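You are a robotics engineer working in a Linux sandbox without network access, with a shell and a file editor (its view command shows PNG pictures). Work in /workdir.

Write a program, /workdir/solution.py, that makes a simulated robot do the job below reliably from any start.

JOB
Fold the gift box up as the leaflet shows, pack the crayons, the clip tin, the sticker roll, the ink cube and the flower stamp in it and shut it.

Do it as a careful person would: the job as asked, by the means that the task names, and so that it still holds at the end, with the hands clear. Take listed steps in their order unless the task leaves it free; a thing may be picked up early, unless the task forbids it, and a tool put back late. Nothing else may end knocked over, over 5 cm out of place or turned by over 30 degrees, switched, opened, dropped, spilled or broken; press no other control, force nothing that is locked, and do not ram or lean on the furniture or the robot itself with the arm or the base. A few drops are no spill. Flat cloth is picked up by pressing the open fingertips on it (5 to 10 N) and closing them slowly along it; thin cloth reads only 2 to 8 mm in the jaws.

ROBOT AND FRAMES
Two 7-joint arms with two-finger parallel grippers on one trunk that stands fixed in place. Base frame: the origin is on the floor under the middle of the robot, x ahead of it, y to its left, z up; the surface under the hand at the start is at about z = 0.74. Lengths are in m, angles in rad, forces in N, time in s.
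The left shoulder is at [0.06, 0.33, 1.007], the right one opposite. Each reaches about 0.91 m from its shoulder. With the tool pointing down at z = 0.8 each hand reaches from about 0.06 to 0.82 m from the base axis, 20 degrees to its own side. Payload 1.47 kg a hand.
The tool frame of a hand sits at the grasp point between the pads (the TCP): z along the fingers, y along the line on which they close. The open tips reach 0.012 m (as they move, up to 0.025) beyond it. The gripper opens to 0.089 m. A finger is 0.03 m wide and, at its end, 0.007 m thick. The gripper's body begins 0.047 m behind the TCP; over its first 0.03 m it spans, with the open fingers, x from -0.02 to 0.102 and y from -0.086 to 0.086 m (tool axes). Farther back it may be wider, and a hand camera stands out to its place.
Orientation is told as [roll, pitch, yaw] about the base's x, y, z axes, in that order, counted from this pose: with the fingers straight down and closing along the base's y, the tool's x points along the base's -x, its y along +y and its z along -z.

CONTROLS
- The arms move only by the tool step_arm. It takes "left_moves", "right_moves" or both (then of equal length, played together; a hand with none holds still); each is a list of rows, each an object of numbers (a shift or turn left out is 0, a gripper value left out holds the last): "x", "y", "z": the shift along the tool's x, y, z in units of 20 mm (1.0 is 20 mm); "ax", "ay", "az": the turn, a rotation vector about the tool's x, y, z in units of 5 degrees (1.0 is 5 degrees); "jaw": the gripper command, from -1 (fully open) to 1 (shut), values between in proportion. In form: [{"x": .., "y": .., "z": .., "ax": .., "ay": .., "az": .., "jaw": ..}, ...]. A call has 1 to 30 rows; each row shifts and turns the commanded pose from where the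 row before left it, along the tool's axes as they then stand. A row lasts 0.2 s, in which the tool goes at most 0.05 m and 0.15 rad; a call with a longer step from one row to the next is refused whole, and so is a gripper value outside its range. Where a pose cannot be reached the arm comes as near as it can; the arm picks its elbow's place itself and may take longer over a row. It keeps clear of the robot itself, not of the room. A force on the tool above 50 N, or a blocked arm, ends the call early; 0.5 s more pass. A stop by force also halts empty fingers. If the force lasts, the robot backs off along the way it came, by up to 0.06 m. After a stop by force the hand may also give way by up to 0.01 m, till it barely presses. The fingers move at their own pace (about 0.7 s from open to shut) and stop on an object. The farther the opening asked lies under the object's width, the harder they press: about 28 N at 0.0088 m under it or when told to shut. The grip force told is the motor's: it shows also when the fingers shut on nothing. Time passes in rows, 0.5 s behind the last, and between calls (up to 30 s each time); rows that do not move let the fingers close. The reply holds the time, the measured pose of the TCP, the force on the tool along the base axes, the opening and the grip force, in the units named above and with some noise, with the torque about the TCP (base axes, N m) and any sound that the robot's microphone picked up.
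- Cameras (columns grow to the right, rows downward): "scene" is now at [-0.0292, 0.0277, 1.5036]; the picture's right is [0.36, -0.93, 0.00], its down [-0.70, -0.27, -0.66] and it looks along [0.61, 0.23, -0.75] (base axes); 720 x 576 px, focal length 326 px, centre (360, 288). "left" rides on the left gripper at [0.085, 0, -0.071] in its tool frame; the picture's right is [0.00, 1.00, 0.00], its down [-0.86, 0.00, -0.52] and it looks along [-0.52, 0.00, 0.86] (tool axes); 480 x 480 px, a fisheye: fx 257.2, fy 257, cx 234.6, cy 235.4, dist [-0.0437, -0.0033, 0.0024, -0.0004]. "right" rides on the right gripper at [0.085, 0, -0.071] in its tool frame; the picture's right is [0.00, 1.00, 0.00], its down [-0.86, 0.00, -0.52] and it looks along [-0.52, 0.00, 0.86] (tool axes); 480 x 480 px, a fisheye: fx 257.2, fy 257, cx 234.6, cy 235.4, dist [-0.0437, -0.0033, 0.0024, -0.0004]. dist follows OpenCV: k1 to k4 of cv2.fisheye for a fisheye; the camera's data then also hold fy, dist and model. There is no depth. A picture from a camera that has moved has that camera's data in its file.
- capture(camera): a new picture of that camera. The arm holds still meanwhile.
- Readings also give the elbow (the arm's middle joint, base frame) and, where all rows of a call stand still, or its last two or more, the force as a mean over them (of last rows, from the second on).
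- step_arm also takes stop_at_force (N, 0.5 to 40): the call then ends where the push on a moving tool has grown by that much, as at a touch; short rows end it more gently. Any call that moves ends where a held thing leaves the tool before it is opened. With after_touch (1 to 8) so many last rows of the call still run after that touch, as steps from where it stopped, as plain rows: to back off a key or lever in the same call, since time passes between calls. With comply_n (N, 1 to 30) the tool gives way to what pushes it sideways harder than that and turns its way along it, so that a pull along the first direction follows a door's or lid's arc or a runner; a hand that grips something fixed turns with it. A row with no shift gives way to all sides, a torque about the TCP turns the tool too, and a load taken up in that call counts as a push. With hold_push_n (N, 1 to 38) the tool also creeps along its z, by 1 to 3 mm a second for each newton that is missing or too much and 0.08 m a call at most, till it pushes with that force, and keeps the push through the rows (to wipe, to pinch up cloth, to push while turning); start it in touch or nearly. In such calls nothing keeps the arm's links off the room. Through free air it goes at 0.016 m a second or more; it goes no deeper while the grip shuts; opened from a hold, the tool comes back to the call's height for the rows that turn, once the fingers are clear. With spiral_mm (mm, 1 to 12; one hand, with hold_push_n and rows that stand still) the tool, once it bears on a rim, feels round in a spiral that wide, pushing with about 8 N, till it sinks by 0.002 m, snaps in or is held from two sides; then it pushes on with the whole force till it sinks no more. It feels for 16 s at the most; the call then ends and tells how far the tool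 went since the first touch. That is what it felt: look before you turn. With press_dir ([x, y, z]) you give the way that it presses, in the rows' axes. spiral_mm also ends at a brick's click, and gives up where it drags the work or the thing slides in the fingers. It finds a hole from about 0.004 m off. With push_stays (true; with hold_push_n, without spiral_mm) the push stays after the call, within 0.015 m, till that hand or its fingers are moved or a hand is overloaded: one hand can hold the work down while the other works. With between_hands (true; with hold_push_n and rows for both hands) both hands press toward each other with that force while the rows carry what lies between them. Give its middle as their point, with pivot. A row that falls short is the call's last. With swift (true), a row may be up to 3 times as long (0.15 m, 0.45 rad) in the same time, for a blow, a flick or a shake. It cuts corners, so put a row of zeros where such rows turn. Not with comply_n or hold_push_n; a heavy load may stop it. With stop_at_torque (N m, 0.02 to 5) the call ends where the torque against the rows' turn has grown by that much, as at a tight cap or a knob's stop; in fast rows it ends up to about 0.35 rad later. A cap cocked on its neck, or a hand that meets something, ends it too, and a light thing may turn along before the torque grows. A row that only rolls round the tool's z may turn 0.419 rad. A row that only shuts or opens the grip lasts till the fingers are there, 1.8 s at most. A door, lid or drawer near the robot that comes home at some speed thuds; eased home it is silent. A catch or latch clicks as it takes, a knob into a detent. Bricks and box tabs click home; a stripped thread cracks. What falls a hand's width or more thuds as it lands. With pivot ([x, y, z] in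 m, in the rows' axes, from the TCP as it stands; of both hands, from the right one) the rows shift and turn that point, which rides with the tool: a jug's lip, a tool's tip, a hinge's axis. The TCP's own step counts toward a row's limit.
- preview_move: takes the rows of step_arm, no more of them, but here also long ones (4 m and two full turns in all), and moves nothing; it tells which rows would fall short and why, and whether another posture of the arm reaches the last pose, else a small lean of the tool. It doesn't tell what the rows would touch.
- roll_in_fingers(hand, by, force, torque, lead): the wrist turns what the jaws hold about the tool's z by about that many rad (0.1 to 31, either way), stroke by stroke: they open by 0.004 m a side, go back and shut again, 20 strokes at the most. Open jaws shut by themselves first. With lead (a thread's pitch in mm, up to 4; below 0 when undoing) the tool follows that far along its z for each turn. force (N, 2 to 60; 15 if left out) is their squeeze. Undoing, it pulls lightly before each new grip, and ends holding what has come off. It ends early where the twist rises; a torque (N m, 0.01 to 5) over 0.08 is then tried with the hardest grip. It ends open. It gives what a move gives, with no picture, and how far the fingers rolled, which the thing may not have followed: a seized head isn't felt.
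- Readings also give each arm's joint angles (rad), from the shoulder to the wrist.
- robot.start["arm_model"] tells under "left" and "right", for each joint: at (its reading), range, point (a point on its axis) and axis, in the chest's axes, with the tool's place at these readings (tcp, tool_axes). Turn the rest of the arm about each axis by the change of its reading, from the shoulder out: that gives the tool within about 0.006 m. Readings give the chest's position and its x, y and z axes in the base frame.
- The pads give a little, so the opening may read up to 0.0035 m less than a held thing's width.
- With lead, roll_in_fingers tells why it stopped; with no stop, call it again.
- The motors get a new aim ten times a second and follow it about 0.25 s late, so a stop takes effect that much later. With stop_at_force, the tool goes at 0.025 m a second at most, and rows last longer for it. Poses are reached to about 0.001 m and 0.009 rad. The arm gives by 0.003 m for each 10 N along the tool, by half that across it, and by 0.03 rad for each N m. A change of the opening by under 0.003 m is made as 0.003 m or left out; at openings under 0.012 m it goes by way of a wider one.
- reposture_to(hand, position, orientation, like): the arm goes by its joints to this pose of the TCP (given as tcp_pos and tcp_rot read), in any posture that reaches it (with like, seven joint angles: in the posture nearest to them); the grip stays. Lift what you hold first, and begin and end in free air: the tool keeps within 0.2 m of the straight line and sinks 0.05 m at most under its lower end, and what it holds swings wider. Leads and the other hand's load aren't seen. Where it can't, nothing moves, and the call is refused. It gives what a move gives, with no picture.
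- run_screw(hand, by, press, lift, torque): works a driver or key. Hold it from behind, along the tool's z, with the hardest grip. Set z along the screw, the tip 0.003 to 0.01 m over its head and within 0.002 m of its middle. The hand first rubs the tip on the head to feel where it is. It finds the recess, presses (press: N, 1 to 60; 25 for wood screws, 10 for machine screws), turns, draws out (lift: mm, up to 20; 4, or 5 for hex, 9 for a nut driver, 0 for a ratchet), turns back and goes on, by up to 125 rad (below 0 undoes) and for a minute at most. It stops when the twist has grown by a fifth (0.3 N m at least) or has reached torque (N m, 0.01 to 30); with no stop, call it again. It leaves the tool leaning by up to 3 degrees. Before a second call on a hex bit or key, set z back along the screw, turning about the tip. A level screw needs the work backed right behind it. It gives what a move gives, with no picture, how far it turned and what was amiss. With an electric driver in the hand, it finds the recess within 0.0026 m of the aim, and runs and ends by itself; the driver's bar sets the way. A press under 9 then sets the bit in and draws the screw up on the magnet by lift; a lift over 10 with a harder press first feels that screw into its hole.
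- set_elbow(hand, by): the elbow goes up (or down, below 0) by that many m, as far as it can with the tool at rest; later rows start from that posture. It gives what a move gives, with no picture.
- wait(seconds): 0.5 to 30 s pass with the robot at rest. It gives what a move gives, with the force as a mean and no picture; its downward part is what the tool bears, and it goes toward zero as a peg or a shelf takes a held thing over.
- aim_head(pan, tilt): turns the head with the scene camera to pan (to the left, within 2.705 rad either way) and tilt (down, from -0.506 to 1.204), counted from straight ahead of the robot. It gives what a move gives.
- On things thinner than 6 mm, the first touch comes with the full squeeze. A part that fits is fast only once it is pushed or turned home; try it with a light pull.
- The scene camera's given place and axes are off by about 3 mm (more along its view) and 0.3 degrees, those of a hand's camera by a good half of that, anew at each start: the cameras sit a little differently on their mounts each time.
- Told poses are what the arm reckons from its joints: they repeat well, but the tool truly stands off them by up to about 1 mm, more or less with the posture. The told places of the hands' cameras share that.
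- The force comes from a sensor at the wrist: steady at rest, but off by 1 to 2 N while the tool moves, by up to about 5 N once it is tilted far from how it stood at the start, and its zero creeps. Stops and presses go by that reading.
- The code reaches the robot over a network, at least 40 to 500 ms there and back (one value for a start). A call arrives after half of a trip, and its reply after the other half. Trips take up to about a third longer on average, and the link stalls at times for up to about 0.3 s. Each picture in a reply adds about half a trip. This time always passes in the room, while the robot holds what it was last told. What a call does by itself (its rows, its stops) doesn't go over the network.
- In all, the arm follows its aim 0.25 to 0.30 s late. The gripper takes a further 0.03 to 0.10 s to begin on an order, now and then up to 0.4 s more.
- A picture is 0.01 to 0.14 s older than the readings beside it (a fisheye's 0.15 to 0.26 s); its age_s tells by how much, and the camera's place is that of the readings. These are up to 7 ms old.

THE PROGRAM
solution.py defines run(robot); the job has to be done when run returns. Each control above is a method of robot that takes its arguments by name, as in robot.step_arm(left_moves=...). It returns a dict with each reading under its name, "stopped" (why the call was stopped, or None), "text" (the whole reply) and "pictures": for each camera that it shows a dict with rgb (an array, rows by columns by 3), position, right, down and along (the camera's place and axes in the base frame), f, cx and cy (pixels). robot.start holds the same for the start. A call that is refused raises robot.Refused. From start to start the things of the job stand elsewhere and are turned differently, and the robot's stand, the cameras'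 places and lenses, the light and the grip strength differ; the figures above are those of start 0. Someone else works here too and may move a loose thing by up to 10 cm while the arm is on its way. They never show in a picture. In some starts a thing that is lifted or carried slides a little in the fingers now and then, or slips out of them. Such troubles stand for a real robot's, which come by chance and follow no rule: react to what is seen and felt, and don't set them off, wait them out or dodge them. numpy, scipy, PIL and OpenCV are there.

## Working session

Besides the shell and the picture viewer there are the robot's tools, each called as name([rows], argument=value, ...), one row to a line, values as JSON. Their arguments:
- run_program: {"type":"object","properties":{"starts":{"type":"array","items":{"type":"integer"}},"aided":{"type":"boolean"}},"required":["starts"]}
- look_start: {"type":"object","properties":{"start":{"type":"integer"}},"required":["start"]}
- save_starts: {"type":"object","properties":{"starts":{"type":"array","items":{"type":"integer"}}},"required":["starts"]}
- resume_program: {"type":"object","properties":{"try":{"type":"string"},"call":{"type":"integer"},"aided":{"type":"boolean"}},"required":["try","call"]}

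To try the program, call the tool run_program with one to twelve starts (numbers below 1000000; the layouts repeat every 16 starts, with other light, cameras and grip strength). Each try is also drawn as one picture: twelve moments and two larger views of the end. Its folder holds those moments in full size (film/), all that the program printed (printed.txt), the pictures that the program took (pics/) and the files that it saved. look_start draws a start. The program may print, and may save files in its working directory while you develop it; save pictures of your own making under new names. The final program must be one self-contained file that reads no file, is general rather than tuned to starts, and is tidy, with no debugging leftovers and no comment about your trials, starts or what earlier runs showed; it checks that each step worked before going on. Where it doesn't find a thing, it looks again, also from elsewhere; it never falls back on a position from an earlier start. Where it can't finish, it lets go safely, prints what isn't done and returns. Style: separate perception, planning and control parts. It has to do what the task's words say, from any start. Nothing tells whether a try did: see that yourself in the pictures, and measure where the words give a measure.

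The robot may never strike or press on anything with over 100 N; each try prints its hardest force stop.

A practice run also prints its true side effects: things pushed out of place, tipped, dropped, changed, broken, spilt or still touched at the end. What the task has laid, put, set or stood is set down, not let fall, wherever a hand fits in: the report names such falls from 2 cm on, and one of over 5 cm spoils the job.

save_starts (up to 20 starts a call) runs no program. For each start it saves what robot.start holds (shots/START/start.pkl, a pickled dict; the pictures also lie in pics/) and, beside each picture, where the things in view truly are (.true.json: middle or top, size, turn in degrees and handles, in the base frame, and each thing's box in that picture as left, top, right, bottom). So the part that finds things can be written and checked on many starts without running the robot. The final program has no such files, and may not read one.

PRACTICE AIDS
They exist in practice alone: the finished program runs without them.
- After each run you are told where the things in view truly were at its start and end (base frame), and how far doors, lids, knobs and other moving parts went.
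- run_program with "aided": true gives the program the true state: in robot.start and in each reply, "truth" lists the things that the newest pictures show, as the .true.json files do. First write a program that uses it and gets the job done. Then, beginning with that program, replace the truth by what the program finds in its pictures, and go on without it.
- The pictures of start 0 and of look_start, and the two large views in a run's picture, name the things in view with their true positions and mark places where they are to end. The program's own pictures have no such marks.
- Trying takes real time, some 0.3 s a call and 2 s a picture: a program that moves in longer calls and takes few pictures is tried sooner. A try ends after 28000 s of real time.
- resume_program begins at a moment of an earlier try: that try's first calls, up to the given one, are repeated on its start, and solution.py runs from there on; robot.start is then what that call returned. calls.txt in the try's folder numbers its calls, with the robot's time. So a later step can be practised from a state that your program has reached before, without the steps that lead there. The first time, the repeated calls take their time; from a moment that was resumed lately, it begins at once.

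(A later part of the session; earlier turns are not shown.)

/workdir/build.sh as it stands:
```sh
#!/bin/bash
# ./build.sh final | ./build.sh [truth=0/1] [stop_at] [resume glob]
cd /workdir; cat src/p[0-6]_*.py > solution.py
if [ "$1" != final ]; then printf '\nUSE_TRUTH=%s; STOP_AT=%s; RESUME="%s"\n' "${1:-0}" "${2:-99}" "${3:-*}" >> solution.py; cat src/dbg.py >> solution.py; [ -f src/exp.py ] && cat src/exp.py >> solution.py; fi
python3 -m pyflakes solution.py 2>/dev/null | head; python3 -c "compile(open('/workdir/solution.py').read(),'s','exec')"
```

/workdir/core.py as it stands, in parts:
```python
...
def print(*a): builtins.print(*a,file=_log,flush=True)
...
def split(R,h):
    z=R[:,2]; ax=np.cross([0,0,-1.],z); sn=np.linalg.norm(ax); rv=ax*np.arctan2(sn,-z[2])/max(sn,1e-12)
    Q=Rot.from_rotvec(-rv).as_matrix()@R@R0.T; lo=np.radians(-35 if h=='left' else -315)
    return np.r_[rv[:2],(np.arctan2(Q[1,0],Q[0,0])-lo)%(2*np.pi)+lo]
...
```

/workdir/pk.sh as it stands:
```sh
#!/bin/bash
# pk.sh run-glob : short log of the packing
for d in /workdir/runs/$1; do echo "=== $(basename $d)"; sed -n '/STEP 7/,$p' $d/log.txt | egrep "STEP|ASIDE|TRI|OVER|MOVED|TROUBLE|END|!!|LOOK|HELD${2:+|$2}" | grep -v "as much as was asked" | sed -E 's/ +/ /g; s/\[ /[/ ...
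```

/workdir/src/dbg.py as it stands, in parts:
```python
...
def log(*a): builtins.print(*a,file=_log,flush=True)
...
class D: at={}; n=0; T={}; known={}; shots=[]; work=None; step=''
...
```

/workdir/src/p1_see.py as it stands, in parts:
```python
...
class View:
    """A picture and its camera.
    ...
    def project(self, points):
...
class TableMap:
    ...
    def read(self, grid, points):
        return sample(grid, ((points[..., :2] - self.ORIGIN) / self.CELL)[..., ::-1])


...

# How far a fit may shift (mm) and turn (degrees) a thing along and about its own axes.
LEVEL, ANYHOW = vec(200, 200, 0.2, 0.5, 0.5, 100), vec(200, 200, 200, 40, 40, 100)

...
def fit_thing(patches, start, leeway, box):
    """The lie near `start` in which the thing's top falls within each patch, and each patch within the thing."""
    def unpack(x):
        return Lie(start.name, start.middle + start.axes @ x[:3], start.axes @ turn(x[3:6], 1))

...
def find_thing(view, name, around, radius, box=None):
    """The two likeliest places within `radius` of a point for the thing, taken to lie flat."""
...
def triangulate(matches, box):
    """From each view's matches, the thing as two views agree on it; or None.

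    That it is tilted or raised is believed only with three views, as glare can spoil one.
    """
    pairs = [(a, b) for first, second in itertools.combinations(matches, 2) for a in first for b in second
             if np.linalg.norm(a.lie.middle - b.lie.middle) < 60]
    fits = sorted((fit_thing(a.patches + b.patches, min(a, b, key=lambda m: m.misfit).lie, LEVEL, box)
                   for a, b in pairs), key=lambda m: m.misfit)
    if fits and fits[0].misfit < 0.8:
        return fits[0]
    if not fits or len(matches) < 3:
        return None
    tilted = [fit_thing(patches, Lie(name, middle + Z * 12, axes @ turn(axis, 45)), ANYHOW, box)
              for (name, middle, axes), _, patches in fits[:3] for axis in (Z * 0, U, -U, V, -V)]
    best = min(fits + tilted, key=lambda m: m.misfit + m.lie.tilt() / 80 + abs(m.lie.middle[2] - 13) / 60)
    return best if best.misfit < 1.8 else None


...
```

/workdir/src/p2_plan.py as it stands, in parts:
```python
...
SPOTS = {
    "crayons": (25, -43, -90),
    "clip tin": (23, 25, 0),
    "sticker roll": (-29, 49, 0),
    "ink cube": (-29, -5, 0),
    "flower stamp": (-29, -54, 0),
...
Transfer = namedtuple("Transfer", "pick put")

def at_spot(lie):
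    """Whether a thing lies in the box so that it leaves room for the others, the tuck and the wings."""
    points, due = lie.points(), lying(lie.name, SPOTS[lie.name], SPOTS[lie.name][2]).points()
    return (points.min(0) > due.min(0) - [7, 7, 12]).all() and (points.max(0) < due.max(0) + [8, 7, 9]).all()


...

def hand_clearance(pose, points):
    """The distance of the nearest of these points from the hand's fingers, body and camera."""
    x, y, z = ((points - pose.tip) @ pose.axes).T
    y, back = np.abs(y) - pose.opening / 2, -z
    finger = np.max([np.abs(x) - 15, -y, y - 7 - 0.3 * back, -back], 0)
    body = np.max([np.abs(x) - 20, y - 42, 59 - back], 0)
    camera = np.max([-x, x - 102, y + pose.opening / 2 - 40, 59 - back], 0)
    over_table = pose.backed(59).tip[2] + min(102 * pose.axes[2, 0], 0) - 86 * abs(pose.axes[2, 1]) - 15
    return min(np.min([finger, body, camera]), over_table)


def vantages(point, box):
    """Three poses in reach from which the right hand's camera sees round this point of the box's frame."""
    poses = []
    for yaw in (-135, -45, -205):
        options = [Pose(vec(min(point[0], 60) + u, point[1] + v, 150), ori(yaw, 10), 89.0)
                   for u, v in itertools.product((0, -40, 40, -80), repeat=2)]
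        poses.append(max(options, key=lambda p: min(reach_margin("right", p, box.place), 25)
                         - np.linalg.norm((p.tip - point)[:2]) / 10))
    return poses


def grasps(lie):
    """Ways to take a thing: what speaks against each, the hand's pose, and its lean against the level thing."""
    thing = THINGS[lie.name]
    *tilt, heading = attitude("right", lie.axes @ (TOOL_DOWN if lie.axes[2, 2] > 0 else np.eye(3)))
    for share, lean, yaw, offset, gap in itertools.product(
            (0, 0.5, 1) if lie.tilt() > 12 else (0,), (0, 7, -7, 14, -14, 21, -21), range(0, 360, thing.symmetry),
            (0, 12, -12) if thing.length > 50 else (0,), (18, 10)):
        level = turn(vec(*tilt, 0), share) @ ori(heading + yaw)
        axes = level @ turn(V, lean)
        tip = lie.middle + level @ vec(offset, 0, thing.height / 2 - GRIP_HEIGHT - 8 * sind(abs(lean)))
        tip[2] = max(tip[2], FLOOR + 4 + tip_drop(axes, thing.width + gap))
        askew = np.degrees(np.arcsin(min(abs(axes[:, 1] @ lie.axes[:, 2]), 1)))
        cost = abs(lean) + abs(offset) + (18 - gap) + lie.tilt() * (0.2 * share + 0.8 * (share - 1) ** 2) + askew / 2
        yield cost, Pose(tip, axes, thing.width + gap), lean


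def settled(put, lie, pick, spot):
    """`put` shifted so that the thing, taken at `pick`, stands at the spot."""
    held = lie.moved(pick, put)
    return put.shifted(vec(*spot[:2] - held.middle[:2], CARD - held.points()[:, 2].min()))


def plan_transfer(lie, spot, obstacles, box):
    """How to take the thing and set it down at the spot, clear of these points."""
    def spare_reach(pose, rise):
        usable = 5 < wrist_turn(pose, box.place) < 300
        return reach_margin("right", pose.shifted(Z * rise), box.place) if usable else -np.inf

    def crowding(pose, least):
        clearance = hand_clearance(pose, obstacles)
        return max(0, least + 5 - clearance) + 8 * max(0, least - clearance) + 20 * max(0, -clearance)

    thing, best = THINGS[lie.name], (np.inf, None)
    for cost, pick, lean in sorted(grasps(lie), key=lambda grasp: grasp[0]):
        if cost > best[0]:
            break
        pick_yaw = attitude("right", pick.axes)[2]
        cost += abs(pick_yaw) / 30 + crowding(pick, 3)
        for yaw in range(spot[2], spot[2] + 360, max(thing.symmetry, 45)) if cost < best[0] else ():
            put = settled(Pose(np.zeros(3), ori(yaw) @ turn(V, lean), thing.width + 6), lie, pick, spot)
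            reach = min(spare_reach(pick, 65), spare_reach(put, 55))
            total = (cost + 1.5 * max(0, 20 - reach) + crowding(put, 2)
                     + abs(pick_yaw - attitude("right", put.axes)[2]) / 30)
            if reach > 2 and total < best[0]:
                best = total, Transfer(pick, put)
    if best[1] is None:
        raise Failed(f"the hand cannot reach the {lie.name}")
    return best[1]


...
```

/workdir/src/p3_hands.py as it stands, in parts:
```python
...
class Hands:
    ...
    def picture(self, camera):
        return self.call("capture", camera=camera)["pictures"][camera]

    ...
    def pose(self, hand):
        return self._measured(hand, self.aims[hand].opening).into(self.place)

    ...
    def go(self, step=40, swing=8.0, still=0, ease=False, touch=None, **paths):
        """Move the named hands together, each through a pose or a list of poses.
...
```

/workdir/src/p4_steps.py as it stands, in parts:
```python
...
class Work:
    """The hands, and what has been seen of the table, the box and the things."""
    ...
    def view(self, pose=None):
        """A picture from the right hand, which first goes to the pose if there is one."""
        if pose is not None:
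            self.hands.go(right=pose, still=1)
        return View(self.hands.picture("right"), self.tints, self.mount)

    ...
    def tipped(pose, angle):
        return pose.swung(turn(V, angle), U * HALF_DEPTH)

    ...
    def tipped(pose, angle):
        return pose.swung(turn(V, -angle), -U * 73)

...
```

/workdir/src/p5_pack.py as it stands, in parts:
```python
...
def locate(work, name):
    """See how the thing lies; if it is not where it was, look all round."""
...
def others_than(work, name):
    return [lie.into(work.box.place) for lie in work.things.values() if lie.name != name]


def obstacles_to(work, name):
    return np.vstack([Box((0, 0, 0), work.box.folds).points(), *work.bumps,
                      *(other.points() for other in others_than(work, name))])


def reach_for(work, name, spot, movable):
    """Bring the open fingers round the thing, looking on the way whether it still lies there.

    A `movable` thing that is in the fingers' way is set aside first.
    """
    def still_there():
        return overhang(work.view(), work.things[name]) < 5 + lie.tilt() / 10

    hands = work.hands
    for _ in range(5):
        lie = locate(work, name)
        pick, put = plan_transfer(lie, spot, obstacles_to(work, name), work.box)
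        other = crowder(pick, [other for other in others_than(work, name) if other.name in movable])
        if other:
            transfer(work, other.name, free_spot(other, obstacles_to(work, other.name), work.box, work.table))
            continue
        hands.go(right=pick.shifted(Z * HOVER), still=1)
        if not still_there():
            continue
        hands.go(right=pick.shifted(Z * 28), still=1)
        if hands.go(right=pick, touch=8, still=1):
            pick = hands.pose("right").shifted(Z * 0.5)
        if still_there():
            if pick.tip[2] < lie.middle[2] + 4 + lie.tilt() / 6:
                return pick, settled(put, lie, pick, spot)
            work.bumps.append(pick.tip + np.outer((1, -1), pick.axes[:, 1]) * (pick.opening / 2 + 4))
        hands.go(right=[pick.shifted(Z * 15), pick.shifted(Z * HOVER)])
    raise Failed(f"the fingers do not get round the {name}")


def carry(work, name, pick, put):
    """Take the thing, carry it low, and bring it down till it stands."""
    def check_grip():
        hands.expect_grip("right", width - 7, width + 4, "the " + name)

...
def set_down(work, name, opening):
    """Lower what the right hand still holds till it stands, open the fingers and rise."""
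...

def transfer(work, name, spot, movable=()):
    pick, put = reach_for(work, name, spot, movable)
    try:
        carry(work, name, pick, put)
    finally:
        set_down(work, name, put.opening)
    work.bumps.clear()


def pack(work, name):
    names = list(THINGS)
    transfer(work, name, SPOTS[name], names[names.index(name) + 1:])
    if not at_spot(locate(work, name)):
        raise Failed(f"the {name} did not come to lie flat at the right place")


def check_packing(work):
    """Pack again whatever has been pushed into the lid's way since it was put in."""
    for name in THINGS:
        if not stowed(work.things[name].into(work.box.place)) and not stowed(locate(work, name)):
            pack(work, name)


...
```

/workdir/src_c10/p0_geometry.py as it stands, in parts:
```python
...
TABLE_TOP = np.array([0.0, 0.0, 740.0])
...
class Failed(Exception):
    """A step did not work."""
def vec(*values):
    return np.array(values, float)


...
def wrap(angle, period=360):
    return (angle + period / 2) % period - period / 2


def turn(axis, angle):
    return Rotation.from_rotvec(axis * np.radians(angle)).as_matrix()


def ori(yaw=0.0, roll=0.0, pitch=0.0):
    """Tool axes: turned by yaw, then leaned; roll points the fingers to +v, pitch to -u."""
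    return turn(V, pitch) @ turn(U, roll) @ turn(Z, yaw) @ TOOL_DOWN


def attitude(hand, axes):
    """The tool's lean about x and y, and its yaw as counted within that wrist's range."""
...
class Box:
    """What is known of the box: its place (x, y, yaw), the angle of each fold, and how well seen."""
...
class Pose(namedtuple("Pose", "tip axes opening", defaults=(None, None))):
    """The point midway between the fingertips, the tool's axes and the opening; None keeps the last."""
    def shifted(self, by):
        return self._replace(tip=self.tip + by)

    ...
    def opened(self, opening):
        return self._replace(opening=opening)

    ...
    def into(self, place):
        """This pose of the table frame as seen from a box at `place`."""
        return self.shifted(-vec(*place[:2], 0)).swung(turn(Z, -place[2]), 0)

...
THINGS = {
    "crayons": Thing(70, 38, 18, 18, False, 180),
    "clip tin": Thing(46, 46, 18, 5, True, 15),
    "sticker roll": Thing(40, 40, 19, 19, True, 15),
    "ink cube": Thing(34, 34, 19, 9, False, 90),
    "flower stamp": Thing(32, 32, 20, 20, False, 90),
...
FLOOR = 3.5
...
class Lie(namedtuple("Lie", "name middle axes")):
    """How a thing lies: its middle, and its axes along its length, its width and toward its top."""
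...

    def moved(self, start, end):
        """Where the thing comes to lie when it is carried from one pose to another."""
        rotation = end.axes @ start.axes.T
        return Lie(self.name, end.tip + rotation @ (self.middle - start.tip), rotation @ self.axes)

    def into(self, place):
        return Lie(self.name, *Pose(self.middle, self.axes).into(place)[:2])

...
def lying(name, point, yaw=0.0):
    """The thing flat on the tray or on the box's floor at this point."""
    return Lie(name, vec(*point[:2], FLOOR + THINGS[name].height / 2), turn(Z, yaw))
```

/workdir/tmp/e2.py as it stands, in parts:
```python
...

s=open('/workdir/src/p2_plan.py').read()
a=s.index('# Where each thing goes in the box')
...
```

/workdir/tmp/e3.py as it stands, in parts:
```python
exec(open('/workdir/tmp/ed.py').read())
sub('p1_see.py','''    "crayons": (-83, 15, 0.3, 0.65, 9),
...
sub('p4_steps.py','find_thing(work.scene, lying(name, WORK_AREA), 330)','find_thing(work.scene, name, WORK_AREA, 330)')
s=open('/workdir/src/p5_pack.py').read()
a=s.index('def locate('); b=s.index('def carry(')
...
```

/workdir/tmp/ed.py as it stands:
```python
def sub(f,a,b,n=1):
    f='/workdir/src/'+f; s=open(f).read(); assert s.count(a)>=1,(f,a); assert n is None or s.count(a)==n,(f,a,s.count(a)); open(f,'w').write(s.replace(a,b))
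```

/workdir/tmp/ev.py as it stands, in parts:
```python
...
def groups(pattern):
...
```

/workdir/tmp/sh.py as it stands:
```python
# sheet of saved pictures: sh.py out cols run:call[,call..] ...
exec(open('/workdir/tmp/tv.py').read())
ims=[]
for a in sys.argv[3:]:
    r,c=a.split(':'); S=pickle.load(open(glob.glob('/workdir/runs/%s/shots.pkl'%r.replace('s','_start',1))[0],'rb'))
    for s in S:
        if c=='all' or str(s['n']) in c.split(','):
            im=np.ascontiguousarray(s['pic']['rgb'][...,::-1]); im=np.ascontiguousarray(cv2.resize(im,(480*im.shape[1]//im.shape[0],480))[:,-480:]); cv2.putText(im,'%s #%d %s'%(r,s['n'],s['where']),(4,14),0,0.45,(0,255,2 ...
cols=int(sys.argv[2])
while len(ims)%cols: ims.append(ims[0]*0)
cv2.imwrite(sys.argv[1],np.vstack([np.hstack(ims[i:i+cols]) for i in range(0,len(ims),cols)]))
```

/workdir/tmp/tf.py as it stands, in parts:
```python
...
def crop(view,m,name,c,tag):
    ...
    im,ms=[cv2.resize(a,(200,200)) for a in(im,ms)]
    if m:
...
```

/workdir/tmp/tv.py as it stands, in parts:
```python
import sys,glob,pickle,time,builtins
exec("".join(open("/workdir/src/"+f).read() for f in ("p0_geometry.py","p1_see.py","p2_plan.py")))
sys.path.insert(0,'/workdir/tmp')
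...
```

```bash
cd /workdir; cp -r src src_c11; cat > tmp/e1.py <<'EOF'
exec(open('/workdir/tmp/ed.py').read())
# perception
sub('p1_see.py','''# How far a fit may shift (mm) and turn (degrees) a thing along and about its own axes.
LEVEL, ANYHOW''','''# How far a fit may shift (mm) and turn (degrees) a thing along and about x, y and z.
LEVEL, ANYHOW''')
sub('p1_see.py','return Lie(start.name, start.middle + start.axes @ x[:3], start.axes @ turn(x[3:6], 1))','return Lie(start.name, start.middle + x[:3], turn(x[3:6], 1) @ start.axes)')
sub('p1_see.py','''    tilted = [fit_thing(patches, Lie(name, middle + Z * 12, axes @ turn(axis, 45)), ANYHOW, box)
              for (name, middle, axes), _, patches in fits[:3] for axis in (Z * 0, U, -U, V, -V)]
    best = min(fits + tilted, key=lambda m: m.misfit + m.lie.tilt() / 80 + abs(m.lie.middle[2] - 13) / 60)
    return best if best.misfit < 1.8 else None''','''    options = [(fits[0].misfit, fits[0])]
    for (lie, _, patches), axis in itertools.product(fits[:3], (Z * 0, U, -U, V, -V)):
        free = fit_thing(patches, lie.tipped(axis, 45, 5), ANYHOW, box)
        on_side = fit_thing(patches, lie.tipped(axis, 90), LEVEL, box)
        options += [(free.misfit + free.lie.tilt() / 80 + abs(free.lie.middle[2] - 13) / 60, free),
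                    (on_side.misfit + 0.6, on_side)]
    best = min(options, key=lambda option: option[0])[1]
    return best if best.misfit < 1.8 else None''')
sub('p0_geometry.py','''    def moved(self, start, end):''','''    def tipped(self, axis, angle, height=0.0):
        """The thing turned about one of its own axes, with its lowest point this far over the floor."""
        lie = self._replace(axes=self.axes @ turn(axis, angle))
        return lie._replace(middle=lie.middle + Z * (FLOOR + height - lie.points()[:, 2].min()))

    def moved(self, start, end):''')
# planning
s=open('/workdir/src/p2_plan.py').read()
a=s.index('def at_spot'); b=s.index('def hand_clearance')
s=s[:a]+'''def at_spot(lie, spot):
    points, due = lie.points(), lying(lie.name, spot, spot[2]).points()
    return (points.min(0) > due.min(0) - [7, 7, 12]).all() and (points.max(0) < due.max(0) + [8, 7, 9]).all()


def stowed(lie, spare=0.0):
    """Whether a thing lies in the box and out of the way of the lid, the tuck and the wings."""
    points = lie.points()
    return (points.min(0) > [spare - 56, spare - 85, -10]).all() and (points.max(0) < [72 - 2 * spare, 85 - spare, 41]).all()


def spot_in_box(name, others):
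    """The thing's own spot, or if something lies there, the nearest one with room."""
    def merit(spot):
        lie = lying(name, spot, spot[2])
        gap = np.linalg.norm(lie.points()[:, None, :2] - taken, axis=2).min(initial=np.inf)
        return min(gap, 4 if spot == own else 8) * 15 + 61 * (spot == own) - np.hypot(*np.subtract(spot, own)[:2]) / 4

    own, taken = SPOTS[name], np.vstack([np.zeros((0, 2))] + [other.points()[:, :2] for other in others if stowed(other, -20)])
    spots = [(u, v, own[2]) for u, v in itertools.product(range(-33, 46, 6), range(-66, 67, 6))]
    return max([own] + [spot for spot in spots if stowed(lying(name, spot, spot[2]), 5)], key=merit)


'''+s[b:]
open('/workdir/src/p2_plan.py','w').write(s)
sub('p2_plan.py','''"""The distance of the nearest of these points from the hand's fingers, body and camera."""''','''"""The distance of the nearest of these points from the fingers, what is between them, the body and the camera."""''')
sub('p2_plan.py','finger = np.max([np.abs(x) - 15, -y, y - 7 - 0.3 * back, -back], 0)','finger = np.max([np.abs(x) - 15, y - 7 - 0.3 * back, -back], 0)')
sub('p2_plan.py','(0, 12, -12) if thing.length > 50 else (0,), (18, 10)):','(0, 12, -12) if thing.length > 50 else (0, 8, -8), (18, 10)):')
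sub('p2_plan.py','cost = abs(lean) + abs(offset) + (18 - gap) + lie.tilt() * (0.2 * share + 0.8 * (share - 1) ** 2) + askew / 2','cost = abs(lean) + abs(offset) + (18 - gap) + 0.2 * share * lie.tilt() + askew / 2 + 3 * max(0, askew - 35)')
sub('p2_plan.py','''        for yaw in range(spot[2], spot[2] + 360, max(thing.symmetry, 45)) if cost < best[0] else ():
            put = settled(Pose(np.zeros(3), ori(yaw) @ turn(V, lean), thing.width + 6), lie, pick, spot)
            reach = min(spare_reach(pick, 65), spare_reach(put, 55))
            total = (cost + 1.5 * max(0, 20 - reach) + crowding(put, 2)
                     + abs(pick_yaw - attitude("right", put.axes)[2]) / 30)
''','''        yaws = range(spot[2], spot[2] + 360, max(thing.symmetry, 45)) if cost < best[0] else ()
        for yaw, put_lean in itertools.product(yaws, range(-42, 43, 14) if lie.tilt() > 12 else [lean]):
            put = settled(Pose(np.zeros(3), ori(yaw) @ turn(V, put_lean), thing.width + 6), lie, pick, spot)
            reach, tilt = min(spare_reach(pick, 65), spare_reach(put, 55)), lie.moved(pick, put).tilt()
            total = (cost + 1.5 * max(0, 20 - reach) + crowding(put, 2) + 0.6 * tilt + 2 * max(0, tilt - 45)
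                     + 0.3 * abs(put_lean - lean) + abs(pick_yaw - attitude("right", put.axes)[2]) / 30)
''')
# control
sub('p5_pack.py','''    A `movable` thing that is in the fingers' way is set aside first.
''','''    A `movable` thing that is in the fingers' way is set aside first. The result is None if the
    thing has fallen into the box where it does no harm, and the fingers have no room round it.
''')
sub('p5_pack.py','''        pick, put = plan_transfer(lie, spot, obstacles_to(work, name), work.box)
''','''        obstacles = obstacles_to(work, name)
        pick, put = plan_transfer(lie, spot, obstacles, work.box)
        if stowed(lie) and hand_clearance(pick, obstacles) < 0:
            return None
''')
sub('p5_pack.py','''                return pick, settled(put, lie, pick, spot)
            work.bumps.append(pick.tip + np.outer((1, -1), pick.axes[:, 1]) * (pick.opening / 2 + 4))
''','''                return Transfer(pick, settled(put, lie, pick, spot))
            work.bumps.append(finger_tips(pick))
''')
sub('p2_plan.py','''def vantages(''','''def finger_tips(pose):
    return pose.tip + np.outer((1, -1), pose.axes[:, 1]) * (pose.opening / 2 + 4)


def vantages(''')
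s=open('/workdir/src/p5_pack.py').read()
a=s.index('def transfer'); b=s.index('def check_packing')
s=s[:a]+'''def transfer(work, name, spot, movable=()):
    way = reach_for(work, name, spot, movable)
    if way:
        try:
            carry(work, name, *way)
        finally:
            set_down(work, name, way.put.opening)


def pack(work, name):
    names = list(THINGS)
    for _ in range(2):
        spot = spot_in_box(name, others_than(work, name))
        transfer(work, name, spot, names[names.index(name) + 1:])
        lie = locate(work, name)
        if at_spot(lie, spot):
            break
    if not stowed(lie):
        raise Failed(f"the {name} did not come to lie well inside the box")


'''+s[b:]
open('/workdir/src/p5_pack.py','w').write(s)
sub('p5_pack.py','''    check_grip()
    hands.carrying, held = True,''','''    work.bumps.append(finger_tips(pick))
    check_grip()
    work.bumps.clear()
    hands.carrying, held = True,''')
EOF
python3 tmp/e1.py; ./build.sh 0 12 '077_start121'; cat > tmp/tt.py <<'EOF'
# offline: re-run find/triangulate on the look_round pictures of a run
exec(open('/workdir/tmp/tv.py').read())
for run in sys.argv[1:]:
    S=pickle.load(open(glob.glob('/workdir/runs/%s/shots.pkl'%run)[0],'rb')); tints=[]; groups=[]
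    for s in S:
        s['v']=View(s['pic'],tints,s['mount']) if s['pic'].get('model')=='fisheye' else None
        if s['where'].startswith('look_round'):
            if groups and s['n']-groups[-1][-1]['n']<=3 and len(groups[-1])<3: groups[-1].append(s)
            else: groups.append([s])
    for g in groups:
        if len(g)<3: continue
        name=g[0]['step'][9:]; t=g[-1]['T'].get(name)
        if not t: continue
        c=np.array(t['centre'])*1000-TABLE_TOP; box=Box(g[0]['place'],g[0]['folds']); t0=time.time()
        ms=[find_thing(s['v'],name,c,200,box) for s in g]; r=triangulate(ms,box)
        print(run,g[0]['n'],name,lying(name,c).into(box.place).middle[:2],'z%.0f tilt %.0f'%(c[2],t['tilt']),[len(m) for m in ms],*(['mis %.2f'%r.misfit,'err',turn(Z,-box.place[2])@(r.lie.middle-c),'tilt %.0f'%r.lie.tilt(),'top',r.lie.into(box.place).axes[:,2]] if r else ['none']),'%.1fs'%(time.time()-t0))
EOF
python3 tmp/tt.py 077_start121 067_start66 068_start66 066_start66 064_start71 064_start78 060_start8
```

```text
077_start121 185 crayons [ 24.5 -42.1] z12 tilt 0 [1, 1, 1] mis 0.69 err [ 0.1 -0.6  0.4] tilt 0 top [-0. -0.  1.] 1.1s
077_start121 206 clip tin [22.9 22. ] z12 tilt 0 [1, 1, 1] mis 0.28 err [ 0.4 -0.6  0.4] tilt 0 top [0. 0. 1.] 0.3s
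077_start121 229 sticker roll [-30.5  48.9] z12 tilt 0 [2, 2, 2] mis 0.33 err [ 0.8 -0.9  0.9] tilt 0 top [0. 0. 1.] 0.5s
077_start121 250 ink cube [-28.8  -4.2] z12 tilt 0 [1, 1, 1] mis 0.42 err [0.4 0.2 1. ] tilt 0 top [-0. -0.  1.] 0.4s
077_start121 279 flower stamp [-29.1 -72.5] z19 tilt 90 [2, 1, 2] mis 1.39 err [-0.2  4.3  0.6] tilt 90 top [ 0. -1. -0.] 1.8s
077_start121 305 flower stamp [-34.8 -74. ] z19 tilt 90 [2, 1, 2] mis 1.23 err [0.4 4.  0.6] tilt 90 top [ 0. -1. -0.] 1.8s
077_start121 330 flower stamp [-34.7 -73.8] z19 tilt 90 [1, 1, 2] mis 0.66 err [-2.3  7.8  3.5] tilt 71 top [ 0.  -0.9 -0.3] 1.7s
077_start121 343 flower stamp [-35.5 -74. ] z19 tilt 90 [1, 1, 1] mis 0.63 err [-2.4 -3.2  2.7] tilt 88 top [-0.1  1.  -0. ] 1.7s
077_start121 368 flower stamp [-33.1 -73.1] z19 tilt 90 [1, 1, 1] mis 0.70 err [-4.2  6.6  3.9] tilt 79 top [ 0.  -1.  -0.2] 1.7s
077_start121 381 flower stamp [-33.7 -72.7] z19 tilt 90 [1, 1, 1] mis 0.59 err [-4.4  6.4  3.7] tilt 86 top [-0.  -1.  -0.1] 1.7s
077_start121 394 flower stamp [-34.2 -74. ] z19 tilt 90 [1, 1, 1] mis 0.59 err [-2.6 -4.2  2.2] tilt 85 top [-0.1  1.  -0.1] 1.5s
068_start66 168 crayons [ 26.8 -73.2] z35 tilt 48 [1, 1, 1] mis 1.18 err [-0.3 -3.6 -1.7] tilt 48 top [0.  0.7 0.7] 2.9s
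068_start66 175 crayons [ 26.8 -73.2] z35 tilt 48 [1, 1, 1] mis 0.42 err [-0.8 -1.8 -0.9] tilt 50 top [0.  0.8 0.6] 2.2s
068_start66 194 crayons [ 25.4 -46. ] z12 tilt 0 [1, 1, 1] mis 0.73 err [-1.1 -0.3  0.4] tilt 0 top [-0. -0.  1.] 1.3s
068_start66 215 clip tin [22.3 25.7] z12 tilt 0 [1, 1, 1] mis 0.36 err [ 1.1 -1.2  0.3] tilt 0 top [-0.  0.  1.] 0.3s
068_start66 236 sticker roll [-29.   48.6] z12 tilt 0 [1, 1, 1] mis 0.24 err [ 0.8 -0.3  1. ] tilt 0 top [-0. -0.  1.] 0.4s
068_start66 257 ink cube [-29.5  -4.7] z12 tilt 0 [1, 1, 1] mis 0.38 err [0.1 0.6 1. ] tilt 0 top [ 0. -0.  1.] 0.6s
```

resume_program(try="077_start121", call=253, aided=true)

```text
start 121: the program ran to its end; ended at 1164 s after 309 calls; force stops 0; side effects: none; picture: runs/079_start121/film.png
truly, at the start (base frame, m): gift box middle [0.616, 0.32, 0.741], turned -86.0 degrees; crayons middle [0.454, -0.032, 0.753], turned 110.0 degrees; gift box inside top [0.617, 0.32, 0.743], turned -86.0 degrees; clip tin middle [0.609, -0.011, 0.753], turned 124.0 degrees; sticker roll middle [0.503, 0.04, 0.753], turned 114.0 degrees; ink cube middle [0.572, 0.071, 0.753], turned 108.0 degrees; flower stamp middle [0.54, -0.042, 0.754], turned 122.0 degrees; gift box inner wall middle [0.473, 0.31, 0.741], turned to 0.0 degrees (shut 90.0, open 0.0); gift box wall top middle [0.498, 0.312, 0.741], turned to -0.0 degrees (shut 90.0, open 0.0); gift box front wall middle [0.523, 0.314, 0.741], turned to -0.0 degrees (shut 90.0, open 0.0); gift box right front ear middle [0.529, 0.201, 0.741], turned to -0.0 degrees (shut 90.0, open 0.0); cream goods tray middle [0.522, -0.001, 0.745], turned 114.0 degrees; rag middle [0.577, -0.267, 0.75], its own corners [[0.436,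 -0.167, 0.741], [0.438, -0.34, 0.744], [0.723, -0.389, 0.741], [0.712, -0.175, 0.741]], 58% lying open; gift box left front ear middle [0.512, 0.426, 0.741], turned to -0.0 degrees (shut 90.0, open 0.0); gift box right side middle [0.624, 0.207, 0.741], turned to 0.0 degrees (shut 90.0, open 0.0); gift box left side middle [0.607, 0.433, 0.741], turned to 0.0 degrees (shut 90.0, open 0.0)
truly, at the end (base frame, m): gift box middle [0.421, 0.277, 0.741], turned -93.0 degrees; crayons middle [0.443, 0.235, 0.752], turned 87.0 degrees; gift box inside top [0.422, 0.277, 0.743], turned -93.0 degrees; clip tin middle [0.445, 0.298, 0.752], turned 45.0 degrees; sticker roll middle [0.394, 0.329, 0.752], turned 119.0 degrees; ink cube middle [0.393, 0.274, 0.752], turned 88.0 degrees; flower stamp middle [0.38, 0.225, 0.753], turned -92.0 degrees; gift box left side middle [0.425, 0.369, 0.763], turned to 89.1 degrees (shut 90.0, open 0.0); gift box right side middle [0.416, 0.186, 0.763], turned to 88.7 degrees (shut 90.0, open 0.0); gift box right lid wing middle [0.56, 0.184, 0.828], turned to 91.4 degrees (shut 90.0, open 0.0); gift box right back ear middle [0.487, 0.206, 0.763], turned to 85.4 degrees (shut 90.0, open 0.0); gift box right front ear middle [0.349, 0.216, 0.764], turned to 89.5 degrees (shut 90.0, open 0.0); gift box left front ear middle [0.356, 0.346, 0.763], turned to 89.5 degrees (shut 90.0, open 0.0); gift box left lid wing middle [0.569, 0.357, 0.828], turned to 91.0 degrees (shut 90.0, open 0.0); gift box left back ear middle [0.493, 0.341, 0.763], turned to 88.5 degrees (shut 90.0, open 0.0); gift box wall top middle [0.352, 0.281, 0.785], turned to 83.1 degrees (shut 90.0, open 0.0)
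truly, parts that move: gift box inner wall turns from 90 (shut) to 0 (open) degrees: 0 at the start, 0 to 110.8 on the way, 95.9 at the end; gift box wall top turns from 90 (shut) to 0 (open) degrees: -0 at the start, -0 to 97.9 on the way, 83.1 at the end; gift box front wall turns from 90 (shut) to 0 (open) degrees: -0 at the start, -0 to 90.6 on the way, 89.3 at the end; gift box right front ear turns from 90 (shut) to 0 (open) degrees: -0 at the start, -52.5 to 159.6 on the way, 89.5 at the end; gift box left front ear turns from 90 (shut) to 0 (open) degrees: -0 at the start, -73.3 to 159.3 on the way, 89.5 at the end; gift box right side turns from 90 (shut) to 0 (open) degrees: 0 at the start, -0.1 to 153.3 on the way, 88.7 at the end; gift box left side turns from 90 (shut) to 0 (open) degrees: 0 at the start, -0.1 to 159.3 on the way, 89.1 at the end; gift box left back ear turns from 90 (shut) to 0 (open) degrees: 0 at the start, -73.3 to 169.9 on the way, 88.5 at the end
Trouble while trying to pack the flower stamp: stopped in row 18 (right hand): the held thing left the tool; the commanded pose is now the measured one.
Trouble while trying to pack the flower stamp: no picture shows the flower stamp.
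Trouble while trying to pack the flower stamp: no picture shows the flower stamp.
Trouble while trying to pack the flower stamp: no picture shows the flower stamp.
Trouble while trying to pack the flower stamp: no picture shows the flower stamp.
Not done: pack the flower stamp; check the packing; shut the lid.
```

```bash
cd /workdir; sed -i 's/STEP 7/STEP [0-9]* pack/' pk.sh; ./pk.sh '079*' PLAN
```

```text
=== 079_start121

pack the flower stamp 253 t=550
 TRI [[0.4], [0.3]] flower stamp [132.6 -313.7 13.5] mis 0.36 err [0.3 -0.3 -0.5] yaw 0 tilt 0/0 0.0s
 PLAN [132.6 -313.7 9.5] [0. -0. -55.4] 50 [-29. -54. 8.8] [0. -0. 0.] 38 0.0s OVER -0.4; OVER -0.0; HELD [1. -19. 39.] tilt 90;
 !! stopped in row 18 (right hand): the held thing left the tool; the commanded pose is now the measured one
== TROUBLE pack the flower stamp Failed('stopped in row 18 (right hand): the held thing left the tool; the commanded pose is now t
 LOOK pack the flower stamp views 2 err [0.8 -0.3 0.1] sup 0.92 0.6s
pack the flower stamp 277 t=593
 TRI [[1.5, 4.1], [3.4, 3.8]] none 0.0s
 TRI [[1.5, 4.1], [3.4, 3.8], [3.0, 5.2]] flower stamp [-29.3 -69. 19.6] mis 0.93 err [1.6 3.8 0.6] yaw 2 tilt 90/90 0.9s
 PLAN [-29.3 -68.1 17.6] [14. 0.3 -88.9] 42 [-27.6 -54. 19.9] [0. -28. 0.] 38 0.4s OVER 0.9; OVER 1.4; HELD [-4. 0. -4.] tilt 132; HELD [-4. 0. -3.] tilt 132; HELD [-4. 0. -4.] tilt 132; MOVED flower stamp [394. 224. 22. -92. 132.] [380. 225. 13. -92. 180.];
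 TRI [[1.6], [3.5]] none 0.0s
 TRI [[1.6], [3.5], [3.6]] flower stamp [-29.1 48.6 23.5] mis 1.61 err [14.7 101.4 10.5] yaw -6 tilt 73/180 0.3s
 TRI [[], [5.4]] none 0.0s
 TRI [[], [5.4], []] none 0.0s
 TRI [[], []] none 0.0s
 TRI [[4.3], [2.9, 6.0]] none 0.0s
 TRI [[4.3], [2.9, 6.0], [5.7]] none 0.3s
 TRI [[], []] none 0.0s
== TROUBLE pack the flower stamp Failed('no picture shows the flower stamp')
 LOOK pack the flower stamp views 2 err [0.5 -0.7 0.1] sup 0.89 0.6s
pack the flower stamp 358 t=753
 TRI [[1.5], []] none 0.0s
 TRI [[1.5], [], [4.2]] none 0.0s
 TRI [[], []] none 0.0s
 TRI [[3.7], [3.5]] none 0.0s
 TRI [[3.7], [3.5], []] flower stamp [-27. 42.5 19.7] mis 1.15 err [16.3 95.6 6.7] yaw 26 tilt 48/180 0.3s
 TRI [[4.5], []] none 0.0s
 TRI [[4.5], [], [4.7]] none 0.0s
 TRI [[], []] none 0.0s
 TRI [[4.8], []] none 0.0s
 TRI [[4.8], [], []] none 0.0s
 TRI [[], []] none 0.0s
== TROUBLE pack the flower stamp Failed('no picture shows the flower stamp')
 LOOK pack the flower stamp views 2 err [0.5 -0.8 0.1] sup 0.90 0.6s
pack the flower stamp 427 t=891
 TRI [[1.5], [3.8]] none 0.0s
 TRI [[1.5], [3.8], [3.7, 5.7]] flower stamp [-28.9 49. 22.9] mis 1.50 err [14.6 101.9 9.9] yaw 5 tilt 74/180 0.3s
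 TRI [[], []] none 0.0s
 TRI [[5.6], []] none 0.0s
 TRI [[5.6], [], [5.5]] none 0.0s
 TRI [[], []] none 0.0s
 TRI [[4.1], []] none 0.0s
 TRI [[4.1], [], []] none 0.0s
 TRI [[3.0], []] none 0.0s
 TRI [[3.0], [], []] none 0.0s
== TROUBLE pack the flower stamp Failed('no picture shows the flower stamp')
 LOOK pack the flower stamp views 2 err [0.9 -0.7 -0.1] sup 0.90 0.7s
pack the flower stamp 497 t=1032
 TRI [[1.6], []] none 0.0s
 TRI [[1.6], [], [4.1]] none 0.0s
 TRI [[], []] none 0.0s
 TRI [[3.4], []] none 0.0s
 TRI [[3.4], [], []] none 0.0s
 TRI [[], []] none 0.0s
 TRI [[4.3], [4.3, 5.9]] none 0.0s
 TRI [[4.3], [4.3, 5.9], [5.0]] none 0.3s
 TRI [[5.6], []] none 0.0s
 TRI [[5.6], [], [1.7]] none 0.0s
== TROUBLE pack the flower stamp Failed('no picture shows the flower stamp')
== END calls 562 t=1164
```

```bash
cd /workdir; grep -n "look_round\|TRI" runs/079_start121/log.txt | sed -n 8,16p | cut -c1-60; python3 - <<'EOF'
import pickle
S=pickle.load(open('/workdir/runs/079_start121/shots.pkl','rb')); print([(s['n'],s['where'][:9]) for s in S][:22])
EOF
python3 tmp/sh.py tmp/s.png 3 079s121:279,281,283,295,297,299
```

```text
34:  TRI [[1.5, 4.1], [3.4, 3.8], [3.0, 5.2]] flower stamp [
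55:#297 look_round<locate |r -27.3,-54.0,149.9 F -1.1,0.2,0.
56:#299 look_round<locate |r -26.9,-54.0,149.5 F -0.8,0.3,-0
57:  TRI [[1.6], [3.5]] none 0.0s
58:#301 look_round<locate |r -27.8,-54.0,149.2 F -0.8,0.5,0.
59:  TRI [[1.6], [3.5], [3.6]] flower stamp [-29.1  48.6  23
61:#304 look_round<locate |r -28.4,9.0,149.9 F -1.1,-0.1,-0.
62:#306 look_round<locate |r -28.5,8.7,150.4 F -0.9,0.4,0.1 
63:  TRI [[], [5.4]] none 0.0s
[(255, 'look_roun'), (257, 'look_roun'), (260, 'still_the'), (263, 'still_the'), (274, 'look<<mod'), (276, 'look<<mod'), (279, 'look_roun'), (281, 'look_roun'), (283, 'look_roun'), (286, 'still_the'), (289, 'still_the'), (292, 'carry<tra'), (298, 'look_roun'), (300, 'look_roun'), (302, 'look_roun'), (305, 'look_roun'), (307, 'look_roun'), (309, 'look_roun'), (312, 'look_roun'), (314, 'look_roun'), (317, 'look_roun'), (319, 'look_roun')]
```

View /workdir/tmp/s.png

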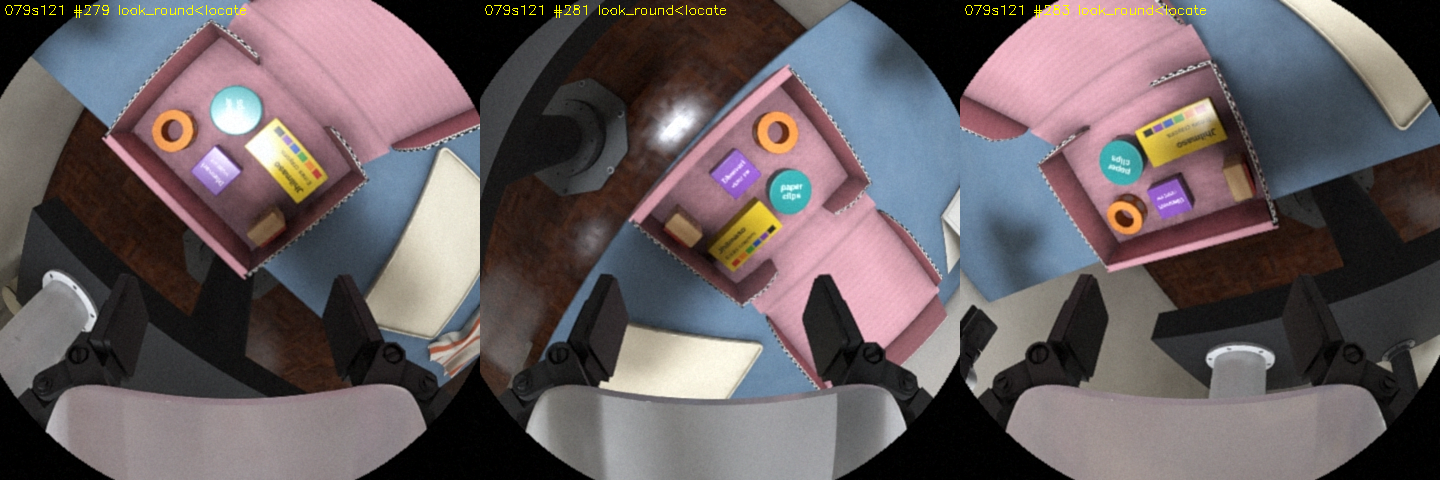

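```bash
cd /workdir; python3 tmp/sh.py tmp/s.png 3 079s121:298,300,302; python3 - <<'EOF'
import cv2
im=cv2.imread('/workdir/tmp/s.png'); import numpy as np
cv2.imwrite('/workdir/tmp/s.png',cv2.resize(np.hstack([im[40:290,100+480*i:380+480*i] for i in range(3)]),None,fx=1.7,fy=1.7,interpolation=cv2.INTER_CUBIC))
EOF
```

```text
(no output)
```

View /workdir/tmp/s.png

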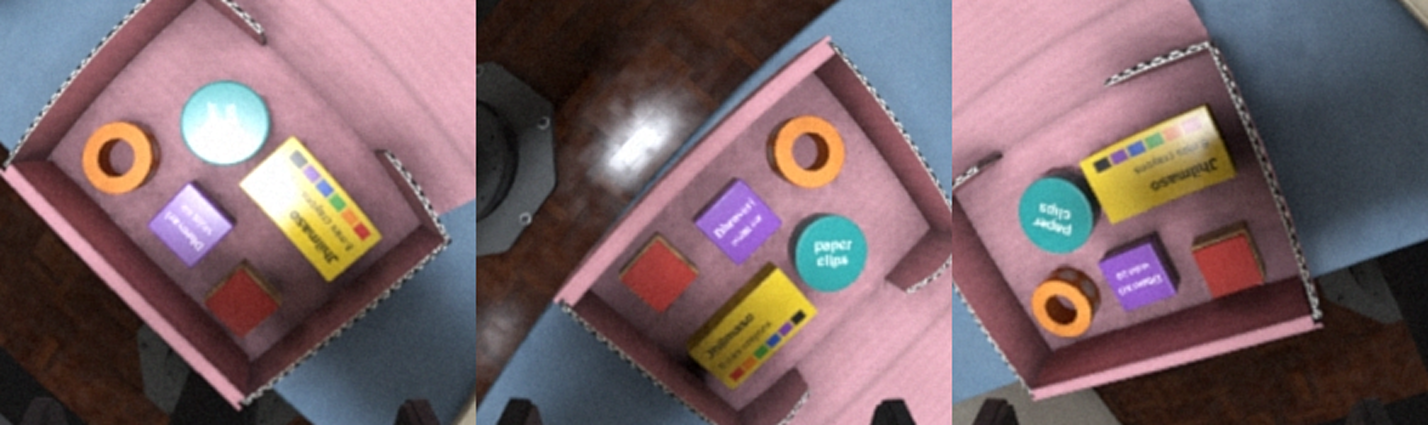

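```bash
cd /workdir; grep "STEP 7" runs/077_start1{09,12,13,14,15,16}/log.txt; cat > src/exp.py <<'EOF'

# practice only: turn each thing over on the tray to see its underside
def run(robot):
    work=Work(robot); hands=work.hands; D.step='x'
    try:
        for name in ('clip tin','ink cube'):
            lie=locate(work,name); w=THINGS[name].width
            yaw=np.degrees(np.arctan2(lie.axes[1,0],lie.axes[0,0])); yaw=wrap(yaw+90,90)-90
            for k in range(2):
                hands.picture('right'); c=D.at[name]; p=lying(name,c[:3]).into(hands.place).middle; p[2]=c[2]+1
                a=Pose(p,ori(yaw)@turn(V,-35),w+20); b=Pose(p*[1,1,0]+Z*(w/2+9),ori(yaw)@turn(V,38),w-9)
                hands.go(right=a.shifted(Z*70)); hands.go(right=a,touch=8,still=1)
                hands.go(right=[a.opened(w+2),a.opened(w-9)],still=2)
                hands.go(right=[Pose(p+Z*30),b.shifted(Z*20),b],still=1,step=15)
                hands.go(right=[b.opened(w+14)]*4+[b.opened(w+14).shifted(Z*80)])
                for pose in vantages(p,work.box): work.view(pose)
                log(name,D.at[name])
    finally: pickle.dump(D.shots,open('shots.pkl','wb'))
EOF
./build.sh 0 99 '077_start109'
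```

```text
runs/077_start109/log.txt:== STEP 7 pack the crayons from call 164 t=377
runs/077_start112/log.txt:== STEP 7 pack the crayons from call 166 t=385
runs/077_start113/log.txt:== STEP 7 pack the crayons from call 166 t=376
runs/077_start114/log.txt:== STEP 7 pack the crayons from call 166 t=411
runs/077_start115/log.txt:== STEP 7 pack the crayons from call 174 t=398
runs/077_start116/log.txt:== STEP 7 pack the crayons from call 164 t=391
```

resume_program(try="077_start109", call=164, aided=true)

```text
start 109: the program ran to its end; ended at 494 s after 58 calls; force stops 0; side effects: none; picture: runs/080_start109/film.png
truly, at the start (base frame, m): gift box middle [0.464, 0.218, 0.741], turned -97.0 degrees; crayons middle [0.618, -0.143, 0.753], turned -122.0 degrees; gift box inside top [0.466, 0.218, 0.743], turned -97.0 degrees; clip tin middle [0.506, -0.033, 0.753], turned -108.0 degrees; sticker roll middle [0.53, -0.148, 0.753], turned -118.0 degrees; ink cube middle [0.464, -0.113, 0.753], turned -124.0 degrees; flower stamp middle [0.572, -0.068, 0.754], turned -110.0 degrees; gift box right side middle [0.451, 0.106, 0.741], turned to 0.0 degrees (shut 90.0, open 0.0); gift box right front ear middle [0.357, 0.117, 0.741], turned to -0.0 degrees (shut 90.0, open 0.0); gift box front wall middle [0.372, 0.229, 0.741], turned to -0.0 degrees (shut 90.0, open 0.0); gift box wall top middle [0.347, 0.232, 0.741], turned to -0.0 degrees (shut 90.0, open 0.0); gift box right back ear middle [0.543, 0.095, 0.741], turned to 0.0 degrees (shut 90.0, open 0.0); gift box back wall middle [0.557, 0.208, 0.741], turned to -0.0 degrees (shut 90.0, open 0.0); gift box inner wall middle [0.323, 0.234, 0.741], turned to 0.0 degrees (shut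 90.0, open 0.0); gift box left side middle [0.477, 0.331, 0.741], turned to 0.0 degrees (shut 90.0, open 0.0); gift box left front ear middle [0.382, 0.341, 0.741], turned to -0.0 degrees (shut 90.0, open 0.0)
truly, at the end (base frame, m): gift box middle [0.421, 0.157, 0.741], turned -87.0 degrees; crayons middle [0.617, -0.143, 0.753], turned -122.0 degrees; gift box inside top [0.422, 0.157, 0.743], turned -87.0 degrees; clip tin middle [0.506, -0.045, 0.753], turned 91.0 degrees; sticker roll middle [0.53, -0.148, 0.753], turned -118.0 degrees; ink cube middle [0.459, -0.122, 0.753], turned 56.0 degrees; flower stamp middle [0.572, -0.068, 0.754], turned -110.0 degrees; cream goods tray middle [0.551, -0.108, 0.745], turned -118.0 degrees; gift box right side middle [0.425, 0.065, 0.763], turned to 88.7 degrees (shut 90.0, open 0.0); gift box right lid wing middle [0.577, 0.078, 0.821], turned to 91.0 degrees (shut 90.0, open 0.0); gift box right back ear middle [0.494, 0.093, 0.763], turned to 84.7 degrees (shut 90.0, open 0.0); gift box right front ear middle [0.356, 0.089, 0.764], turned to 89.5 degrees (shut 90.0, open 0.0); rag middle [0.477, -0.367, 0.75], its own corners [[0.336, -0.267, 0.741], [0.338, -0.44, 0.744], [0.623, -0.489, 0.741], [0.612, -0.275, 0.741]], 58% lying open; gift box left side middle [0.416, 0.249, 0.763], turned to 88.7 degrees (shut 90.0, open 0.0); gift box left lid wing middle [0.568, 0.252, 0.821], turned to 90.8 degrees (shut 90.0, open 0.0); gift box left front ear middle [0.349, 0.219, 0.764], turned to 89.5 degrees (shut 90.0, open 0.0)
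truly, parts that move: gift box right side turns from 90 (shut) to 0 (open) degrees: 0 at the start, -0.1 to 156.2 on the way, 88.7 at the end; gift box right front ear turns from 90 (shut) to 0 (open) degrees: -0 at the start, -62.4 to 158.6 on the way, 89.5 at the end; gift box front wall turns from 90 (shut) to 0 (open) degrees: -0 at the start, -0 to 90.7 on the way, 89.4 at the end; gift box wall top turns from 90 (shut) to 0 (open) degrees: -0 at the start, -0 to 97.9 on the way, 82.8 at the end; gift box right back ear turns from 90 (shut) to 0 (open) degrees: 0 at the start, -62.4 to 164.5 on the way, 84.7 at the end; gift box back wall turns from 90 (shut) to 0 (open) degrees: -0 at the start, -0.2 to 87 on the way, 35.6 at the end; gift box inner wall turns from 90 (shut) to 0 (open) degrees: 0 at the start, 0 to 110.3 on the way, 96.2 at the end; gift box left side turns from 90 (shut) to 0 (open) degrees: 0 at the start, -0.1 to 158 on the way, 88.7 at the end
```

```bash
cd /workdir; grep "^clip\|^ink" runs/080*/log.txt; cat runs/080*/printed.txt | tail -5; python3 - <<'EOF'
import pickle,cv2,numpy as np,glob
S=pickle.load(open(glob.glob('/workdir/runs/080*/shots.pkl')[0],'rb'))
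S=[s for s in S if 'view' in s['where'] or 1]
print([(s['n'],s['where'][:9]) for s in S])
EOF
```

```text
clip tin [ 506.  -36.   26. -145.   81.]
clip tin [506. -45.  13.  91. 180.]
ink cube [ 461. -118.   21.   51.   90.]
ink cube [ 459. -122.   13.   56.  180.]
[(166, 'look_roun'), (168, 'look_roun'), (170, '<module><'), (177, '<module><'), (179, '<module><'), (181, '<module><'), (182, '<module><'), (189, '<module><'), (191, '<module><'), (193, '<module><'), (195, 'look_roun'), (197, 'look_roun'), (199, '<module><'), (206, '<module><'), (208, '<module><'), (210, '<module><'), (211, '<module><'), (218, '<module><'), (220, '<module><'), (222, '<module><')]
```

```bash
cd /workdir; cat > tmp/crop.py <<'EOF'
# crop.py out cols size run:calls:name ... : crops round a thing (true place)
exec(open('/workdir/tmp/tv.py').read())
ims=[]; R=int(sys.argv[3])
for a in sys.argv[4:]:
    r,c,name=a.split(':'); S=pickle.load(open(glob.glob('/workdir/runs/%s/shots.pkl'%r.replace('s','_start',1))[0],'rb'))
    for s in S:
        if str(s['n']) in c.split(','):
            n=[k for k in THINGS if name in k][0]; v=View(s['pic'],[],s['mount']); t=s['T'].get(n)
            x,y=(v.project(np.array(t['centre'])*1000-TABLE_TOP) if t else vec(240,200)).astype(int)
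            im=cv2.copyMakeBorder(np.ascontiguousarray(s['pic']['rgb'][...,::-1]),R,R,R,R,0)[y:y+2*R,x:x+2*R]
            im=cv2.resize(im,(240,240),interpolation=cv2.INTER_CUBIC); cv2.putText(im,'%s #%d'%(r,s['n']),(4,14),0,0.45,(0,255,255),1); ims.append(im)
cols=int(sys.argv[2])
while len(ims)%cols: ims.append(ims[0]*0)
cv2.imwrite(sys.argv[1],np.vstack([np.hstack(ims[i:i+cols]) for i in range(0,len(ims),cols)]))
EOF
python3 tmp/crop.py tmp/s.png 6 45 080s109:177,179,181,189,191,193:tin 080s109:206,208,210,218,220,222:cube
```

```text
(no output)
```

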